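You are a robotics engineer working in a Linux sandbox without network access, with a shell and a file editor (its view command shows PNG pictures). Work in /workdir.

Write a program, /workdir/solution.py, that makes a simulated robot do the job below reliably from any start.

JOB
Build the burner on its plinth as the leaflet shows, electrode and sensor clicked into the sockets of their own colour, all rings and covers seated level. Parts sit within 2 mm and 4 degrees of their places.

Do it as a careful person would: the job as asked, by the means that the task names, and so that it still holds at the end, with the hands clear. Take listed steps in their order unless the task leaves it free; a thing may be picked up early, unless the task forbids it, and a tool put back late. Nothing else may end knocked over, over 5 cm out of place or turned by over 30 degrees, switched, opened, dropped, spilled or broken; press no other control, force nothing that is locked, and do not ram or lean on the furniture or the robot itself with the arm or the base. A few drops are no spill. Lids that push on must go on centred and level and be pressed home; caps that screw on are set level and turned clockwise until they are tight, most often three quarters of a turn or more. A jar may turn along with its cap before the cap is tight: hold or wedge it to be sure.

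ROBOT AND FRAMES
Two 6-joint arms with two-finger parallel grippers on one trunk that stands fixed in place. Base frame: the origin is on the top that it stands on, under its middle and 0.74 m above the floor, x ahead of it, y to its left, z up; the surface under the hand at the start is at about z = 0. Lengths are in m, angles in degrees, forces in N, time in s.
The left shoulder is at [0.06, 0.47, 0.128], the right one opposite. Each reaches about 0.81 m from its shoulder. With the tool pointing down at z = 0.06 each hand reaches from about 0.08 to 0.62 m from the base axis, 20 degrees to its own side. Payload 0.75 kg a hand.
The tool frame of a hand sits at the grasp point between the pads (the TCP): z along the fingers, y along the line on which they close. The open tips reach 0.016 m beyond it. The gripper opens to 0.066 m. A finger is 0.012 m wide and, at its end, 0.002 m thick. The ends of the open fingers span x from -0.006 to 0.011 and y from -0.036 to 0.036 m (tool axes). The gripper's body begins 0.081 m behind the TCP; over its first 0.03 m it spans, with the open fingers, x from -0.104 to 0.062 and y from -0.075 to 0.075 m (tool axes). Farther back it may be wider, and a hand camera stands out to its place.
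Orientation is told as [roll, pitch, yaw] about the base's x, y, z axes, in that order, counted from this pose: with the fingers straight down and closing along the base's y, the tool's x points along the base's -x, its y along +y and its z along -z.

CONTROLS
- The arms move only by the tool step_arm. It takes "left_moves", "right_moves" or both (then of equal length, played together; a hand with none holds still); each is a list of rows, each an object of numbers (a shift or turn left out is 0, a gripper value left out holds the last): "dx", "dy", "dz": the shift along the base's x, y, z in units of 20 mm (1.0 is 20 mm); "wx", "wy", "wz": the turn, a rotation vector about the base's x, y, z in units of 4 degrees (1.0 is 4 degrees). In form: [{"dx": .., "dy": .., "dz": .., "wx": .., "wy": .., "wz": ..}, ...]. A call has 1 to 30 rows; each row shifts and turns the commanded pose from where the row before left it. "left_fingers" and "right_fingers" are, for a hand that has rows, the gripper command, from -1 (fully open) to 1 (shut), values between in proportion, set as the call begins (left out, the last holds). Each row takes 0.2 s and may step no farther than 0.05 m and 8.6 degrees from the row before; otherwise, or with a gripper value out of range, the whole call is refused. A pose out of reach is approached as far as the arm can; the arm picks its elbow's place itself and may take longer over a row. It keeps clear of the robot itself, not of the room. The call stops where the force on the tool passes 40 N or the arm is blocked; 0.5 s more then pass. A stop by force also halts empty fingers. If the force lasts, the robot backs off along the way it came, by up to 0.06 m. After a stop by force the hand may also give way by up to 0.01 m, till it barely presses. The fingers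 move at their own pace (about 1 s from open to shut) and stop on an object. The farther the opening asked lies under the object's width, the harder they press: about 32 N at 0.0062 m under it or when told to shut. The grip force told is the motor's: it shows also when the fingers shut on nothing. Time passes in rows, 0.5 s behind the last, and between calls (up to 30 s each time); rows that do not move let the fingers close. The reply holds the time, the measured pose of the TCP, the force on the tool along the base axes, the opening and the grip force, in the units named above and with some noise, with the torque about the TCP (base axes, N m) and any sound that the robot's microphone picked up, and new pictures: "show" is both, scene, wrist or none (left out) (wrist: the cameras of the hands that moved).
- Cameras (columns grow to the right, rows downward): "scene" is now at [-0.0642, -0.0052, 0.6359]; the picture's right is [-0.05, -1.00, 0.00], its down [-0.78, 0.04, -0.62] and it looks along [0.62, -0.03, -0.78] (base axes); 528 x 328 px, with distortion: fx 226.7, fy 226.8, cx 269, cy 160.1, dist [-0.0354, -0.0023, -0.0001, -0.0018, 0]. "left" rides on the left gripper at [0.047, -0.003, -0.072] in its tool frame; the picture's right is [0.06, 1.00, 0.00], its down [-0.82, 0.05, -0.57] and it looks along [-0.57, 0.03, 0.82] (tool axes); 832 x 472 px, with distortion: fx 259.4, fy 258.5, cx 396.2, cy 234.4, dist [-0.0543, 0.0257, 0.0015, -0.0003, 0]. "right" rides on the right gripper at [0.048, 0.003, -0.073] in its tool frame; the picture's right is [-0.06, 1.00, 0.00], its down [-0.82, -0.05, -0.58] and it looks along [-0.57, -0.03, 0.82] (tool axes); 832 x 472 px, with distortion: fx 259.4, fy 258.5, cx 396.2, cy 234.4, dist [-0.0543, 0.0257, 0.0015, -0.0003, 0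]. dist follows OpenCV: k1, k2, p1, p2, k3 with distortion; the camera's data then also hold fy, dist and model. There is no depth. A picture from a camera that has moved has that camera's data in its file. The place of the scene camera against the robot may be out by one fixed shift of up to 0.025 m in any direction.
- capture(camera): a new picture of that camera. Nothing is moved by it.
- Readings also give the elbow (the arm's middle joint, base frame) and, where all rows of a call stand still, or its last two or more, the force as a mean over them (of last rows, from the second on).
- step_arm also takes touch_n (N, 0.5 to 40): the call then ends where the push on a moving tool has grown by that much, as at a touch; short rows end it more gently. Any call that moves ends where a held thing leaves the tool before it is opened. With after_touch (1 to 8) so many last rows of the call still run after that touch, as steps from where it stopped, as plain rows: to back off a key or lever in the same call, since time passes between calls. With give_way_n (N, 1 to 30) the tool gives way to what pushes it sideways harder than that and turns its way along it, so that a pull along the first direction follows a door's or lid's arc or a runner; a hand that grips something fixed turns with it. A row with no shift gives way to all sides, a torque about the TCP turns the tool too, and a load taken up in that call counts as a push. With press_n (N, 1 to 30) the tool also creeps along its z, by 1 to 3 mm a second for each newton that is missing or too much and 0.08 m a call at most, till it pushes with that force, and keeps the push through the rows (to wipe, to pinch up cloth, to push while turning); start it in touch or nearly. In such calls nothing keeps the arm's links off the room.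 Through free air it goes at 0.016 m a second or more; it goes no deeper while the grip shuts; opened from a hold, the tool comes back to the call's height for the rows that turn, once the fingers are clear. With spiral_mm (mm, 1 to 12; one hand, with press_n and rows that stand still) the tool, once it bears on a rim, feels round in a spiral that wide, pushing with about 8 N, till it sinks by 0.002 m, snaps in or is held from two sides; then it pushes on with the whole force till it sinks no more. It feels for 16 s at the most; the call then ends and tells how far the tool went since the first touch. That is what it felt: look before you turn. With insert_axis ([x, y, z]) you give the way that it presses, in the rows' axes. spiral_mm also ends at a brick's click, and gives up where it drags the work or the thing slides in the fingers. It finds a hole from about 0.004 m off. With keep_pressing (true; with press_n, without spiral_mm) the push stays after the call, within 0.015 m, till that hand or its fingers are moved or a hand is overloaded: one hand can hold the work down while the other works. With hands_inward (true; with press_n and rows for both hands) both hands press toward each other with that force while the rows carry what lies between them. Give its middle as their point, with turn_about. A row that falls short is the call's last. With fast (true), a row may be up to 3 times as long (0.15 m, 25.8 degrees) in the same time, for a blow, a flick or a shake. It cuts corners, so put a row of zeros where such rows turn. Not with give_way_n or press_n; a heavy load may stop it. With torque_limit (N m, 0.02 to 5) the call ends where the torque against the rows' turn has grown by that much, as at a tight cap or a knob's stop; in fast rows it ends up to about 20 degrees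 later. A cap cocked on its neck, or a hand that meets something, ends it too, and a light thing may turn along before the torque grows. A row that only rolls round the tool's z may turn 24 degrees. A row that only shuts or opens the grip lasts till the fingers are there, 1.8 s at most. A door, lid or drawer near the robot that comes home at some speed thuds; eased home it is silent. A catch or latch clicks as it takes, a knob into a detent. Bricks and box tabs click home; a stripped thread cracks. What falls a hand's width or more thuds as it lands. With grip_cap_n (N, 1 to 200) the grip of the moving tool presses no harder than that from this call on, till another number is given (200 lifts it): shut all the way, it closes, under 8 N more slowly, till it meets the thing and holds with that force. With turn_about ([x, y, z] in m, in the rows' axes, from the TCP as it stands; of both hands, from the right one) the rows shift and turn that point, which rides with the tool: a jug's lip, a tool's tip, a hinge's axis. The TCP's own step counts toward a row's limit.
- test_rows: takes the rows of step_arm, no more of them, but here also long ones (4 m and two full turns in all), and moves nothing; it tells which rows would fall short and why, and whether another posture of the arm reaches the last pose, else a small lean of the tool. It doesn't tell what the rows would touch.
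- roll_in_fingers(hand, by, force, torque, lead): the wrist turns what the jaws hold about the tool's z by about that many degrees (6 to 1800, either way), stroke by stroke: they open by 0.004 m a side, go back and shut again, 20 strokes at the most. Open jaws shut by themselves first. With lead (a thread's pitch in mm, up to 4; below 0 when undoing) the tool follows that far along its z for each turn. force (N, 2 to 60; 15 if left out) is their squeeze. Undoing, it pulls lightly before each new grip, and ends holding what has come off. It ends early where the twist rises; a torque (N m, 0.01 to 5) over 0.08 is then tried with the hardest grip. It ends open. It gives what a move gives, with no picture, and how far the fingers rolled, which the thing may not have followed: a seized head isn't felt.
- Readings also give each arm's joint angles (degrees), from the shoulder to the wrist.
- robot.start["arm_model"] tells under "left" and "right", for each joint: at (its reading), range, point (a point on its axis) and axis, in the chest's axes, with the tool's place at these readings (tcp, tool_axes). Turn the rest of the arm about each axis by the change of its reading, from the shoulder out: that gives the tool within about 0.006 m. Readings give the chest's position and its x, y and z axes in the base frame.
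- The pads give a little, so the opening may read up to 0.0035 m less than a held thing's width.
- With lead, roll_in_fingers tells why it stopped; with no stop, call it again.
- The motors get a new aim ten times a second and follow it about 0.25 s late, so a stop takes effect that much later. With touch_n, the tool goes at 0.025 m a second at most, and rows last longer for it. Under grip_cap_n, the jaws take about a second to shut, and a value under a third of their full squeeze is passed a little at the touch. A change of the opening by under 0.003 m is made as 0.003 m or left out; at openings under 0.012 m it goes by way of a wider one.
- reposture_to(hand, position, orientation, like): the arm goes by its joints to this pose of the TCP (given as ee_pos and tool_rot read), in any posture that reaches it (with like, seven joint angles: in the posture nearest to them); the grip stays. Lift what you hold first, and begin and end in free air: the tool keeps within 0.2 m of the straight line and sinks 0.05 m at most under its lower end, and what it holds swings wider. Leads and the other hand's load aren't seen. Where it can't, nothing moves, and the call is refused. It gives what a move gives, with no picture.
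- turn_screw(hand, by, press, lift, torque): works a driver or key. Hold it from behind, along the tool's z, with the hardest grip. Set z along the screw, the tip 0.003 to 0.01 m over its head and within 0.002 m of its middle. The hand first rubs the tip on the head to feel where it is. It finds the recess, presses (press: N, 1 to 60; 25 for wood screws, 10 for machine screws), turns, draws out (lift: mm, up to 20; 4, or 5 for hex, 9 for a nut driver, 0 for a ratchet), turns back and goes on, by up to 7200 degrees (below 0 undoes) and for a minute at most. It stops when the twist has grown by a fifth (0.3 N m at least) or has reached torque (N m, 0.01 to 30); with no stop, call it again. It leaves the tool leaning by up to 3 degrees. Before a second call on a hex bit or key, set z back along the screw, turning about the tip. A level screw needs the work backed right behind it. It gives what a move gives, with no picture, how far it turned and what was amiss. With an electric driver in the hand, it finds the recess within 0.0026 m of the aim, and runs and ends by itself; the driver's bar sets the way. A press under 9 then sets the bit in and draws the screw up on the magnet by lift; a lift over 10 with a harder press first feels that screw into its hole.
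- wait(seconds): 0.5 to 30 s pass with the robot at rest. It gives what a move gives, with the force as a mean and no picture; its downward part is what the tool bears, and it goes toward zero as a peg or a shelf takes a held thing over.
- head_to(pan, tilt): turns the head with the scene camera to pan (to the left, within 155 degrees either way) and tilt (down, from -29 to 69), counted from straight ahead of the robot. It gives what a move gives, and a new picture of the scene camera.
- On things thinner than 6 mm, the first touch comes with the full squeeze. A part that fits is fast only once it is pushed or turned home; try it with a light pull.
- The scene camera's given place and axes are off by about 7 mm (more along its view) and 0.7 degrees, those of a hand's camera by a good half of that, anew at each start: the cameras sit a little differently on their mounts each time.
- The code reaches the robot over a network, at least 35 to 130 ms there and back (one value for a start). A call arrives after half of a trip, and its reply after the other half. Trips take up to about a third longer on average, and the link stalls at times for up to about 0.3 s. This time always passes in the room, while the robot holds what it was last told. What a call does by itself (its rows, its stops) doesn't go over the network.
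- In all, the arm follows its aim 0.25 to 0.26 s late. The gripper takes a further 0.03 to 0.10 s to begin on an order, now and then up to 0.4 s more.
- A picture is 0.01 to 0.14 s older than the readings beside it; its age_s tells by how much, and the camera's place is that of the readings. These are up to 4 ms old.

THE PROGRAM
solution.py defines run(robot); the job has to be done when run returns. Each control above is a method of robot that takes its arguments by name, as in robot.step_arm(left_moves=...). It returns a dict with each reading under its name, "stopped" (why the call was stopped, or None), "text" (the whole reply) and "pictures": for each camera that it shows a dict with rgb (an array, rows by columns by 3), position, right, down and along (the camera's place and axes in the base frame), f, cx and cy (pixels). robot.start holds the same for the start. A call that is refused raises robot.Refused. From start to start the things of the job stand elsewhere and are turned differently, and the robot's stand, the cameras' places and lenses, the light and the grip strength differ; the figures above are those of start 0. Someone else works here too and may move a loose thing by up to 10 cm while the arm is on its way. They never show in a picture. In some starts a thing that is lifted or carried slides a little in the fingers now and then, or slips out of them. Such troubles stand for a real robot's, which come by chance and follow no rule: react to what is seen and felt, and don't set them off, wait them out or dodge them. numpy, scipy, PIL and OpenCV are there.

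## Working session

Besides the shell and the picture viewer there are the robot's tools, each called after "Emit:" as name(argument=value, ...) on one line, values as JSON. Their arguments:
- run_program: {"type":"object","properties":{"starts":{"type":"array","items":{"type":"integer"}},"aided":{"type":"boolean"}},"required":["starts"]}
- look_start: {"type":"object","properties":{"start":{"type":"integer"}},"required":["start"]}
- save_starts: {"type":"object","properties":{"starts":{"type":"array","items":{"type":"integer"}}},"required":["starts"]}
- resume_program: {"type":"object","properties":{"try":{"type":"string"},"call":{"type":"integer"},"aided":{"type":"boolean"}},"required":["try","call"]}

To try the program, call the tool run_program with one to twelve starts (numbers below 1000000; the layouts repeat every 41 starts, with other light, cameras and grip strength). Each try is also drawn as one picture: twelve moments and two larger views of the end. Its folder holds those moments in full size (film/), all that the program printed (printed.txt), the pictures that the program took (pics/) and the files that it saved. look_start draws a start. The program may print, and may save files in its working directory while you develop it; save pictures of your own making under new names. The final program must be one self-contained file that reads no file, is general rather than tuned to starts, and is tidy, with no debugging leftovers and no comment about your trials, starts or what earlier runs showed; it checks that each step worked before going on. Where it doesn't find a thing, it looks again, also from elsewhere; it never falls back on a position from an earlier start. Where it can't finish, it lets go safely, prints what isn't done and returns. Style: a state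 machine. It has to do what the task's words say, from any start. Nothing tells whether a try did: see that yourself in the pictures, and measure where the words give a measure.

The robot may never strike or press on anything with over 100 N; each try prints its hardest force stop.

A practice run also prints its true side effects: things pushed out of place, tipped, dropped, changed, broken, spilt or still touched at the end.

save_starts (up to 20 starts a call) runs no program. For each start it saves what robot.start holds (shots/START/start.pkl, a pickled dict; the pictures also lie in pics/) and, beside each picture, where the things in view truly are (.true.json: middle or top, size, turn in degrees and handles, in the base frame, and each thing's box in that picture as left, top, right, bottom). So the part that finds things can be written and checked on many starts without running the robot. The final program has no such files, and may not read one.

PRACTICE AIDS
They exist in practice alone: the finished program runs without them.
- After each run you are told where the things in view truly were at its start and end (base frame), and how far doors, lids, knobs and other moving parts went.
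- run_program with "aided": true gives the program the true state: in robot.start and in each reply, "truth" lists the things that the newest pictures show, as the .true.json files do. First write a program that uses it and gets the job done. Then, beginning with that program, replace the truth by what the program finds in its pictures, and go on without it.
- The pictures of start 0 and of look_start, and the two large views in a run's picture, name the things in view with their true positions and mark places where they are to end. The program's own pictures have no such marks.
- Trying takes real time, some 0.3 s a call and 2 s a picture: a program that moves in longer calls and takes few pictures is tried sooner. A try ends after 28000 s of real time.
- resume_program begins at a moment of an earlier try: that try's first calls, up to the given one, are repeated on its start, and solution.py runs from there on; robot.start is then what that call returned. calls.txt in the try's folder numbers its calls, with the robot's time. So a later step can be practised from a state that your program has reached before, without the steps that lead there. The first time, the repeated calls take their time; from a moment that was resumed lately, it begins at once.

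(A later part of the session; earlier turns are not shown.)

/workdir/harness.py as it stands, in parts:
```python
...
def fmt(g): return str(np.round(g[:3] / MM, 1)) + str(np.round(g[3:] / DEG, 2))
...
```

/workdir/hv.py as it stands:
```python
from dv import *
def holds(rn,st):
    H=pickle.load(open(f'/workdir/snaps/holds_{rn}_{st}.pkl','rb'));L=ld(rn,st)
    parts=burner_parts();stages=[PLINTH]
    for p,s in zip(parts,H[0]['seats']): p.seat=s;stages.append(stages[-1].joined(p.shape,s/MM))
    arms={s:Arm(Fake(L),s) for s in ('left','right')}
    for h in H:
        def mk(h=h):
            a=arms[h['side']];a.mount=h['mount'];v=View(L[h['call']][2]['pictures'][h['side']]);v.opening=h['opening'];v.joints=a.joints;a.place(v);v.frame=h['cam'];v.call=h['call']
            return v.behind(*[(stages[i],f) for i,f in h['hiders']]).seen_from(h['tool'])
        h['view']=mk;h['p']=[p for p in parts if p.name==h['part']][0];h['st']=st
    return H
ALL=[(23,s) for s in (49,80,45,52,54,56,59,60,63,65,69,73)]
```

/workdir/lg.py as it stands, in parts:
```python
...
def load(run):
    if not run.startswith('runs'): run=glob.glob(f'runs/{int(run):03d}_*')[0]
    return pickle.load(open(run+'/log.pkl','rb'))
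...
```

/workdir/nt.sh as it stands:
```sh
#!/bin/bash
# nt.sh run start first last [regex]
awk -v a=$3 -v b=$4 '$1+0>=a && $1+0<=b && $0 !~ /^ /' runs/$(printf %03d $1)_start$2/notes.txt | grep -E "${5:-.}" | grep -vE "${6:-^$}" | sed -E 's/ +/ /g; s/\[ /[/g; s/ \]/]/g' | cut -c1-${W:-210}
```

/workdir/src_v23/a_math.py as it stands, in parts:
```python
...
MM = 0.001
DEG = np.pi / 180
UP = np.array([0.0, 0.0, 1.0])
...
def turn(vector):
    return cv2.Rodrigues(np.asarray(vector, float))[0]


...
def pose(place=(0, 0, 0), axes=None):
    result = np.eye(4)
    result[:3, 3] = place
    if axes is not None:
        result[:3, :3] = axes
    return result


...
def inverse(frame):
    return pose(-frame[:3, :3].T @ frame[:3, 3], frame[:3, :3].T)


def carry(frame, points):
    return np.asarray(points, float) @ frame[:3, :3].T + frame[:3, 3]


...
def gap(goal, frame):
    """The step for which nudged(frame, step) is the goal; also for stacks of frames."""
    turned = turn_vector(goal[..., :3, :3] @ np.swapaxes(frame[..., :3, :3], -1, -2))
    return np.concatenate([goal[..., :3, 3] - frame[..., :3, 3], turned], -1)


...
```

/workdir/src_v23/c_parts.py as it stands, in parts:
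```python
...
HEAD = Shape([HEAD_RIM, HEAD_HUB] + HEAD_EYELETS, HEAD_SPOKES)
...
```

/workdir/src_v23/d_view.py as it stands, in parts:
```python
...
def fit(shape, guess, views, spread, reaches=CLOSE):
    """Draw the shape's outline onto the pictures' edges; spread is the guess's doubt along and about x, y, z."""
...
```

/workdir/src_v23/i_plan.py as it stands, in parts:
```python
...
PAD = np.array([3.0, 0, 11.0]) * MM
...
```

```bash
cd /workdir; cat o1.txt o2.txt | grep -E "^[0-9]" | wc -l; for d in runs/023_* runs/022_*; do awk '/== /{n=$NF} / verify [0-9]/{ if(n=="electrode"||n=="sensor") print }' $d/notes.txt | sed -E 's/ +/ /g' | cut -d' ' -f3- | cut -c1-75; done | paste - - | head -30; python3 - <<'E'
import pickle,glob
for f in glob.glob('runs/023*/log.pkl'):
    L=pickle.load(open(f,'rb'))
    print(f[5:16],{(n,) for n,k,o in L if 'heard' in o.get('text','')},end=' ')
E
./nt.sh 23 60 117 136 . swing
```

```text
9
verify 0.5 [1.01 0.23] [-0.3 0.3 1.5][ 0.12 0.33 -0. ] level 0.5 [-0.123 0.	verify 0.5 [0.77 0.47] [-0.5 0.3 1. ][0.84 0.94 0. ] level 0.47 [-0.119 -0.
verify 0.45 [1.04 0.23] [-0.1 -0.7 1.6][-1.25 0.05 -0.01] level 0.42 [-0.09	verify 0.46 [0.75 0.45] [-0.2 -0.3 1.7][-0.51 0.76 -0. ] level 0.44 [ 0.136
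verify 0.44 [1.01 0.2 ] [ 0.2 -0.7 1.3][-1.87 -0.4 -0. ] level 0.39 [0.046 	verify 0.22 [1.37 0.42] [-0.1 -0.5 1.8][-0.9 0.16 -0. ] level 0.47 [-0.017 
verify 0.5 [0.87 0.44] [-0.2 0.6 1.1][0.69 0.23 0. ] level 0.5 [-0.072 0.25	verify 0.47 [1.29 0.21] [-0.3 -0.5 0.8][ 0.12 -0.4 -0.01] level 0.48 [-0.51
verify 0.45 [0.76 0.46] [-0.6 0. 1.4][0.2 1.17 0. ] level 0.42 [-0.038 -0.0	verify 0.5 [1.09 0.22] [0. 0.5 1.6][0.66 0.04 0. ] level 0.5 [0.055 0.154 1
verify 0.49 [0.73 0.49] [0.5 0. 1.4][-0.12 -0.33 0. ] level 0.49 [0.3 0.089	verify 0.44 [0.68 0.48] [ 0.4 -0. 0.9][-0.53 -0.34 0.03] level 0.43 [0.215 
verify 0.47 [0.98 0.19] [-0.6 0.2 1.8][0.37 0.7 0.02] level 0.46 [-0.24 -0.	verify 0.48 [0.76 0.48] [-0.2 0.2 1.2][ 0.43 0.18 -0.01] level 0.48 [-0.102
verify 0.48 [0.98 0.23] [-0.8 0.1 1.2][-0.08 1.16 -0.01] level 0.46 [-0.212	verify 0.48 [0.79 0.48] [-0.7 0.3 0.4][ 0.03 0.82 -0.03] level 0.47 [-0.397
verify 0.44 [0.98 0.18] [-0.6 0.1 0.9][-0.57 0.81 -0.03] level 0.43 [-0.295	verify 0.47 [0.76 0.47] [-0.6 0.2 1.1][ 0.13 0.3 -0. ] level 0.48 [-0.417 0
verify 0.52 [0.95 0.2 ] [-0.5 0.2 1.2][0.32 0.95 0. ] level 0.5 [0.027 0.10	verify 0.51 [0.75 0.48] [-0.6 0.5 1.1][ 0.38 1.01 -0.03] level 0.5 [-0.065 
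verify 0.42 [0.94 0.21] [-0.7 0.3 1.6][ 0.25 0.62 -0. ] level 0.4 [-0.364 0	verify 0.43 [0.76 0.46] [-0.7 0.2 0.8][0.31 0.81 0. ] level 0.42 [-0.377 0.
verify 0.51 [0.92 0.21] [-0.7 0.5 0.9][ 0.36 0.9 -0. ] level 0.5 [-0.227 0.	verify 0.55 [0.74 0.45] [-0.4 0.2 0.8][ 0.27 0.66 -0. ] level 0.54 [-0.028 
verify 0.5 [0.93 0.2 ] [-0.1 0.1 1.4][ 0.21 0.94 -0. ] level 0.48 [0.302 0.	verify 0.47 [0.76 0.47] [-0.8 0.3 1.1][ 0.07 0.88 -0.02] level 0.47 [-0.434
verify 0.5 [1.13 0.19] [ 0.4 -0.2 1.3][-0.27 -1.1 -0. ] level 0.48 [-0.044 	verify 0.55 [0.72 0.49] [ 0.3 -0.1 0.8][-0.3 -0.21 0. ] level 0.55 [0.181 0
verify 0.53 [1.01 0.23] [-0.1 -0.7 1.3][-1.24 0. 0. ] level 0.53 [-0.145 -0	verify 0.51 [0.72 0.51] [-0.5 0.1 1.5][-0.03 0.75 -0. ] level 0.5 [-0.099 0
verify 0.56 [0.99 0.21] [-0.7 0.6 1. ][ 0.59 0.29 -0. ] level 0.54 [-0.589 	verify 0.47 [0.79 0.44] [-0.8 0.2 1. ][ 0.26 1.52 -0. ] level 0.47 [-0.196 
verify 0.5 [0.91 0.16] [-0.4 0. 1.9][-0.06 1.63 -0. ] level 0.48 [0.226 0.0	verify 0.49 [0.71 0.43] [-0.2 0.6 1.4][ 0.55 0.42 -0. ] level 0.5 [0.037 0.
verify 0.4 [0.98 0.18] [-1. 0.2 1.5][ 0.61 2.6 -0.02] level 0.4 [ 0.089 -0.	verify 0.53 [1.08 0.19] [0.6 0.5 0.4][-0.19 -0.25 0. ] level 0.53 [0.545 0.
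verify 0.45 [0.77 0.44] [-0.4 0.5 1.1][ 0.96 0.94 -0.01] level 0.45 [-0.04 	verify 0.55 [0.68 0.51] [-0.1 0.6 -0.1][-0.01 0.19 -0.01] level 0.55 [ 0.00
verify 0.48 [0.7 0.5] [0.4 0.6 0.4][ 0.15 -0.72 0. ] level 0.47 [0.042 0.57	verify 0.54 [0.71 0.47] [0.9 0.6 0.3][ 0.78 -0.2 -0.01] level 0.52 [0.857 0
verify 0.57 [0.69 0.52] [0.3 0.6 0.1][-0.05 -0.25 -0.01] level 0.56 [0.227 	verify 0.51 [0.68 0.53] [ 0.8 1.1 -0.2][ 0.05 -0.86 0.01] level 0.51 [ 0.42
verify 0.53 [0.7 0.52] [ 0.9 0.8 -0. ][-0.03 -1.31 -0. ] level 0.5 [ 0.343 	verify 0.54 [0.63 0.52] [ 1.3 0.7 -0.1][-0.06 -1.19 0. ] level 0.56 [ 0.514
verify 0.56 [0.65 0.52] [ 0.7 0.9 -0.2][ 0.13 -0.6 0.02] level 0.55 [ 0.376	verify 0.54 [0.95 0.24] [-0.3 -0.1 1.8][ 0.01 1.72 -0. ] level 0.52 [ 0.556
verify 0.56 [0.73 0.5 ] [-0.3 0.4 1.1][ 0.51 0.65 -0.01] level 0.55 [-0.041	verify 0.52 [0.93 0.2 ] [-0.5 0.2 1.4][-0.06 0.64 0. ] level 0.51 [-0.19 0.
verify 0.43 [0.74 0.42] [-0.1 0.2 1. ][ 0.37 0.32 -0.01] level 0.47 [-0.006	verify 0.41 [0.98 0.21] [-0.4 -0.8 1.3][-1.08 0.45 0. ] level 0.39 [-0.182 
verify 0.44 [0.71 0.48] [-0.5 -0.2 1.1][ 0.03 0.87 -0. ] level 0.43 [-0.041	
023_start60 {('step_arm',)} 023_start52 {('step_arm',)} 023_start49 {('step_arm',)} 023_start45 {('step_arm',)} 023_start73 {('step_arm',)} 023_start59 {('step_arm',)} 023_start56 {('step_arm',)} 023_start80 {('step_arm',)} 023_start54 {('step_arm',)} 023_start63 {('step_arm',)} 023_start69 {('step_arm',)} 023_start65 {('step_arm',)} 117 197.1 plinth 0.64 666 [0.5 -0.1 -0.7][0.07 -0.15 0.17]
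117 197.1 verify 0.48 [0.98 0.23] [-0.8 0.1 1.2][-0.08 1.16 -0.01] level 0.46 [-0.212 0.203 1.36]
117 197.1 == click spark electrode
117 197.1 plans [(0.2, 'left', 1, 18), (0.2, 'left', 1, 18), (0.2, 'left', 1, 18), (0.3, 'left', 1, 18)]
122 208.0 hover -1.1 0 drag 1.2
122 208.0 reach [-0.1 1.4 1.1][0.43 0.12 0.2]
124 209.6 steer (1.4, 0.4) 34 (0.2, 0.2) [0.1 0.2 0.][0.23 0.12 -0.09]
125 210.7 grip 0 0.0013
126 211.7 pressed [-0.3 0.4 -1.1][-0.06 0.06 0.02] [1.2 -4.1 6.1]
127 212.7 pressed [-0.4 0.6 -1.2][-0.04 0.07 0.02] [5.6 -8.4 11.4]
128 213.6 pressed [-0.3 0.6 -1.2][-0.02 0.03 0.01] [-1.1 0.7 9.7]
129 214.6 pressed [-0.3 0.7 -1.2][-0.04 0.08 0.08] [1.4 -1.8 15.9]
130 215.6 heard ['heard: snap']
130 215.6 pressed [-0.3 0.6 -2.][0.06 0.14 0.08] [1.4 -3.2 17.1]
132 217.5 grip 0.018000000000000002 0.0185
133 219.1 == verify spark electrode
```

```bash
cd /workdir; W=170; export W; ./nt.sh 23 49 455 492 "hold|sunk|stir|in \[|aligned|SETB|plinth" "== "; echo; ./nt.sh 23 45 335 365 "hold|sunk|stir|in \[|aligned|SETB" "== "; echo; ./nt.sh 23 73 95 124 "hold|sunk|stir|in \[|aligned|SETB" "== "; ./nt.sh 23 73 320 350 "hold|sunk|stir|in \[|aligned|SETB|dipped" "== "; ./nt.sh 23 73 405 435 "hold|sunk|stir|in \[|aligned|SETB" "== "; echo; ./nt.sh 23 52 270 298 "hold|sunk|stir|in \[|aligned|SETB" "== "
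```

```text
461 602.5 hold 0.56 161 [-0.2 -0.1 -0.9][-0.02 0.34 0.] slid 0.57 [-0.2 -0. -1.1][-0.05 0.39 0.]
464 608.8 hold 0.56 161 [-0.3 -0.1 -0.9][-0.1 0.28 0.] slid 0.57 [-0.2 -0.1 -1.1][-0.09 0.38 0.]
464 608.8 plinth 0.53 441 [-0.3 0.3 -0.][0.26 0.03 -0.21]
472 617.1 hold 0.54 161 [-0.4 -0.1 -0.8][-0.06 0.22 0.] slid 0.55 [-0.2 -0. -1.][-0.14 0.43 0.]
472 617.1 plinth 0.53 488 [-0. 0.1 0.3][0.04 0.04 0.02]
480 623.4 hold 0.57 160 [-0.3 -0. -0.9][-0.23 0.31 0.] slid 0.58 [-0.2 -0. -1.1][-0.23 0.44 0.]
480 623.4 plinth 0.53 449 [-0.4 -0. 0.][-0.02 -0.02 0.]
480 623.4 aligned [-0.2 -1.2 19.][-1.3 0.58 -0.1]
483 627.7 sunk [1.1 1.3 -0.2][0.62 -0.37 -0.14]
485 629.2 hold 0.62 145 [-0.2 -0.1 -0.8][-0.08 0.63 0.] slid 0.63 [-0.1 -0.1 -0.9][-0.09 0.7 0.]
485 629.2 plinth 0.39 466 [0.2 0. 0.2][0.14 0.03 0.04]
485 629.2 in [1.3 1.3 3.1][1.1 -0.08 -0.16]
488 633.3 hold 0.56 160 [-0.4 -0.1 -0.7][-0.06 0.07 0.] slid 0.57 [-0.3 -0.1 -0.9][-0.09 0.24 0.]
488 633.3 plinth 0.51 477 [0.3 -0.1 -0.2][-0.17 -0.05 -0.]
488 633.3 SETBACK it does not go home

343 480.3 hold 0.48 193 [0.1 0.6 0.3][-0.99 0.4 -0.02] slid 0.47 [0.1 0.5 0.5][-0.88 0.42 -0.02]
350 486.5 hold 0.48 193 [0.1 0.6 0.4][-1.03 0.43 -0.02] slid 0.48 [0.1 0.6 0.3][-1.1 0.4 0.05]
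350 486.5 aligned [1.2 0.9 16.8][0.84 -1.47 1.74]
353 490.7 sunk [-1.6 0.7 3.9][0.66 -0.22 1.64]
355 492.3 stir 2 0.47
356 493.1 sunk [0.6 0.1 1.1][0.62 -0.44 1.37]
358 494.8 hold 0.45 192 [0.1 0.5 0.3][-0.89 0.35 -0.02] slid 0.44 [0.1 0.6 0.2][-0.93 0.45 0.02]
358 494.8 in [1.2 0.1 3.4][0.5 -0.69 1.47]
361 498.9 hold 0.49 193 [0.1 0.4 0.4][-0.94 0.41 -0.02] slid 0.49 [0.1 0.5 0.3][-0.97 0.45 0.]
361 498.9 SETBACK it does not go home

99 183.8 hold 0.44 70 [0.4 0. 0.3][0.16 -0.85 -0.03] slid 0.45 [0.2 0. 1.1][0.08 -0.19 -0.02]
101 185.6 hold 0.37 69 [0.4 -0.1 0.1][0.25 -0.37 -0.05] slid 0.42 [5.1 0.1 2.6][-0.25 13.03 0.08]
101 185.6 aligned [-1.2 0.5 16.2][0.83 0.4 0.33]
103 188.8 sunk [-2.2 2.6 12.1][1.3 0.41 0.28]
118 200.3 stir failed 0.29
121 203.6 hold 0.24 68 [-0.4 0.1 -0.1][0.04 0.53 -0.01] slid 0.59 [3.4 -0. 0.3][0.14 8.15 -0.04]
121 203.6 SETBACK it does not go home
320 451.0 hold 0.63 420 [0. -0. 0.][0.04 0.09 -0.04] slid 0.63 [0. -0. 0.][0.04 0.09 -0.04]
328 457.7 hold 0.61 420 [0.1 -0. 0.][0.06 0.08 -0.03] slid 0.61 [0.1 -0. 0.][0.06 0.08 -0.03]
336 464.2 hold 0.61 420 [0.1 -0. 0.][0.07 0.07 -0.07] slid 0.61 [0.1 -0. 0.][0.07 0.07 -0.07]
336 464.2 aligned [3.6 0.5 35.1][0.66 -2.71 -0.14]
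337 467.1 dipped [0.9 -0.8 22.9][0.11 -1.36 0.02] [2.3 -4.1 2.8]
339 471.0 sunk [-0.3 -1. 4.8][0.18 -1.06 -0.85]
342 473.3 stir 3 0.37
343 474.1 sunk [1.1 -0.6 1.4][-0.13 -1.42 -0.47]
345 475.8 hold 0.57 376 [0. 0.1 -0.3][-0.41 -0.14 -0.22] slid 0.57 [0. 0.1 -0.3][-0.41 -0.14 -0.22]
345 475.8 in [0.9 -0.4 4.2][0.02 -1.37 0.15]
348 481.0 hold 0.62 417 [-0.4 0. 0.][-0.2 -0.26 0.19] slid 0.62 [-0.4 0. -0.][-0.19 -0.31 0.15]
348 481.0 SETBACK it does not go home
411 558.4 hold 0.42 228 [-0.2 -0.9 0.6][0.48 2.31 0.09] slid 0.42 [-0.2 -0.8 0.8][0.3 2.43 0.09]
411 558.4 aligned [0.5 3. 14.1][0.98 -0.21 -2.06]
413 561.9 sunk [0.2 2.7 7.3][0.63 0.38 -2.06]
428 573.7 stir failed 0.21
430 575.3 hold 0.44 227 [0.1 -0.1 -0.][0.64 1.28 0.06] slid 0.47 [0.4 -0.3 -0.3][1.24 3.18 -0.03]
430 575.3 in [2.2 4.2 7.9][0.69 -1.06 -2.17]
433 578.9 hold 0.44 227 [-0.1 -0.7 0.1][0.28 3.58 0.12] slid 0.38 [0.4 -0.7 -0.7][1.38 3.59 -0.03]
433 578.9 SETBACK it does not go home

272 402.8 hold 0.46 76 [-1. 0. -0.9][-0.02 -0.34 0.] slid 0.51 [-1.3 0. -1.4][-0.05 -1.45 0.01]
275 406.1 hold 0.53 76 [-1.2 0. -0.7][0.01 -0.56 -0.] slid 0.55 [-1.3 0. -1.3][-0.06 -1.44 0.01]
280 411.5 hold 0.55 76 [-1.2 0. -0.6][-0.03 -0.5 0.] slid 0.49 [-0.9 0. -1.5][-0.03 -0.79 0.]
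286 416.2 hold 0.54 76 [-1.2 0. -0.7][-0.04 -0.53 0.] slid 0.54 [-1.3 0. -1.5][-0.05 -1.46 0.01]
286 416.2 aligned [-0.1 1. 17.6][1.19 0.81 0.56]
288 419.4 sunk [0.1 -0.1 9.6][0.4 0.46 0.58]
289 420.2 stir 1 0.41
291 421.9 sunk [0. -0.3 2.1][-0.04 0.35 0.55]
293 423.5 hold 0.5 66 [-0.8 -0. -1.3][0.01 -1.43 -0.] slid 0.57 [-1.5 -0. -1.6][-0. -2.85 -0.]
293 423.5 in [0.5 -1. 2.8][0.46 0.92 0.56]
296 427.5 hold 0.29 78 [-0.6 -0. -1.][0.01 -0.77 -0.] slid 0.45 [-1.9 0. -1.6][-0.05 -3.49 0.]
296 427.5 SETBACK it does not go home
```

```bash
cd /workdir; cat o1.txt o2.txt | grep -E "^[0-9]"; ps aux | grep replay | head -3; ls snaps; cat ed.py; W=250 ./nt.sh 23 73 395 413 "steer|hover|plinth|aligned"
```

```text
60 40 553 553 84.20279240608215
49 43 573 573 84.23756313323975
80 40 558 558 82.96196842193604
45 45 533 533 83.28653764724731
52 47 620 620 138.61064767837524
54 45 672 672 124.15201234817505
56 44 806 806 210.01014733314514
59 47 730 730 139.034104347229
63 38 514 514 85.7597439289093
65 38 567 567 120.2692437171936
69 39 795 795 299.1099581718445
agent     8212  0.0  0.0   4320  2648 ?        S    21:56   0:00 grep replay
holds_23_45.pkl
holds_23_49.pkl
holds_23_52.pkl
holds_23_54.pkl
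holds_23_56.pkl
holds_23_59.pkl
holds_23_60.pkl
holds_23_63.pkl
holds_23_65.pkl
holds_23_69.pkl
holds_23_80.pkl
def sub(f,a,b,cnt=1):
    f='/workdir/src/'+f;s=open(f).read();assert a in s,(f,a);open(f,'w').write(s.replace(a,b,cnt))
def between(f,a,b,new):
    f='/workdir/src/'+f;s=open(f).read();i=s.index(a);j=s.index(b,i) if b else len(s);open(f,'w').write(s[:i]+new+s[j:])
399 548.1 hover 1.9 4 drag 2.0
401 549.8 plinth 0.49 616 [0.2 -0.5 0.2][-0.37 -0.09 0.09]
402 550.9 steer (2.8, 1.0) 35 (0.4, 0.9) [-0.4 -0. -0.][-0.42 -0.93 3.16]
403 551.6 plinth 0.53 594 [0.3 -0.3 0.][-0.29 -0.06 -0.05]
410 557.6 steer (0.6, 0.8) 5 (0.8, 0.7) 45 (2.8, 0.4) 4 (2.3, 0.4) 34 (0.6, 0.2) 5 (1.4, 0.4) 35 (1.0, 0.5) 3 [1. 0.2 -0.][-0.41 -0.28 1.9]
411 558.4 plinth 0.51 675 [-0.4 0.1 0.1][-0.05 0.11 -0.13]
411 558.4 aligned [0.5 3. 14.1][0.98 -0.21 -2.06]
```

```bash
cd /workdir; cat > st3.py <<'E'
import sys,glob,re,collections,numpy as np
N=[];seq=[]
for r in sys.argv[1:]:
  for f in glob.glob(f'runs/{int(r):03d}_start*/notes.txt'):
    for l in open(f):
        if ' steer (' in l:
            e=[(float(a),float(b)) for a,b in re.findall(r'\(([\d.]+), ([\d.]+)\)',l)]
            js=re.findall(r'\) (\d+) ',l)
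            N.append((len(e),len(js),e[-1][0]));seq+=[(j,a[0],b[0]) for j,a,b in zip(js,e,e[1:])]
N=np.array(N);print(len(N),'iters',np.bincount(N[:,0].astype(int)),'blind',(N[:,0]==N[:,1]).sum(),'final',np.percentile(N[N[:,0]>N[:,1],2],[50,90,100]))
D=collections.defaultdict(list)
for j,a,b in seq: D[j].append((a,b))
for j,v in sorted(D.items()):
    v=np.array(v);print(j,len(v),'before',np.median(v[:,0]),'after',np.percentile(v[:,1],[25,50,75,90]).round(1), 'small-before after',np.percentile(v[v[:,0]<1,1],[50,90]).round(1) if (v[:,0]<1).any() else '',(v[:,0]<1).sum())
E
python3 st3.py 23
cat > t30.py <<'E'
from hv import *
for rn,st in ALL[:11]:
    seen=set();out=[]
    for h in holds(rn,st):
        p=h['p']
        key=h['taken'].tobytes()
        if key in seen or p.shape is not HEAD: continue
        seen.add(key);v=h['view']()
        down=-UP@h['now'][:3,:3]
        fr=np.array([pose(PAD,turn(down*y*DEG))@pose(-PAD)@h['gripped'] for y in range(-5,6)])
        s=max((fit(p.shape,f,[v],[MM]*3+[2*DEG]*3) for f in fr),key=lambda s:s.match)
        c0,c1=carry(h['gripped'],UP*p.grip_point[2]),carry(s.frame,UP*p.grip_point[2])
        print(st,round(s.match,2),'centre x before',round(c0[0]/MM,1),'after',round(c1[0]/MM,1),fmt(gap(s.frame@inverse(h['gripped'])@pose(PAD),pose(PAD))))
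E
python3 t30.py
```

```text
183 iters [ 0 11 44 20 16 19 15 58] blind 49 final [0.3 0.5 1.4]
0 8 before 0.8500000000000001 after [0.2 0.8 1.  1.3] small-before after [0.6 1.1] 5
034 2 before 2.95 after [1.  1.  1.1 1.1] small-before after  0
0345 7 before 1.8 after [0.8 1.8 2.2 2.9] small-before after  0
035 4 before 1.2999999999999998 after [0.4 0.6 1.1 1.6] small-before after [0.6 0.8] 2
04 21 before 1.9 after [0.7 1.  1.3 1.5] small-before after  0
05 11 before 1.7 after [0.8 1.  1.4 2.1] small-before after [0.5 0.7] 2
3 125 before 0.7 after [0.5 0.8 1.3 1.7] small-before after [0.8 1.6] 100
34 165 before 1.4 after [0.6 0.8 1.3 1.8] small-before after [0.8 1.7] 33
345 1 before 2.1 after [0.8 0.8 0.8 0.8] small-before after  0
35 37 before 1.1 after [0.4 0.7 1.  1.5] small-before after [0.8 1.1] 8
4 189 before 1.1 after [0.5 0.8 1.4 1.7] small-before after [0.7 1.6] 65
45 18 before 1.2 after [0.4 1.1 1.6 2.7] small-before after [1.1 2.1] 7
5 43 before 0.8 after [0.3 0.6 0.9 1.2] small-before after [0.7 1.6] 24
49 0.54 centre x before 3.3 after 3.7 [-0.4 -0.1 -1.8][-0.35 -0.17 -0.93]
80 0.56 centre x before 2.1 after 3.6 [-0.4 -0.1 -0.4][-0.2  -0.29 -2.12]
45 0.57 centre x before 2.3 after 3.8 [-0.1 -0.1 -0.4][-0.39 -0.22 -1.83]
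52 0.56 centre x before 3.2 after 3.2 [-0.2  0.1 -0.4][0.   0.06 0.21]
54 0.5 centre x before 4.2 after 3.9 [ 0.  -0.2 -0.5][-0.27  0.01  0.38]
56 0.56 centre x before 2.5 after 3.0 [-0.7  0.1 -1.5][ 0.11 -0.05  1.35]
59 0.51 centre x before 4.1 after 4.3 [-0.6 -0.1 -1.5][ 0.05 -0.42 -0.88]
60 0.58 centre x before 1.3 after 3.9 [ 0.2 -0.1 -0.7][-0.15 -0.31 -2.75]
63 0.55 centre x before 3.3 after 3.6 [ 0.5 -0.1  0. ][ 0.29 -0.12  0.21]
65 0.46 centre x before 2.4 after 3.9 [ 1.1 -0.1 -0.1][-0.02  0.31 -0.47]
69 0.49 centre x before 2.2 after 3.6 [-0.3 -0.1 -1.7][-0.01  0.01 -1.84]
```

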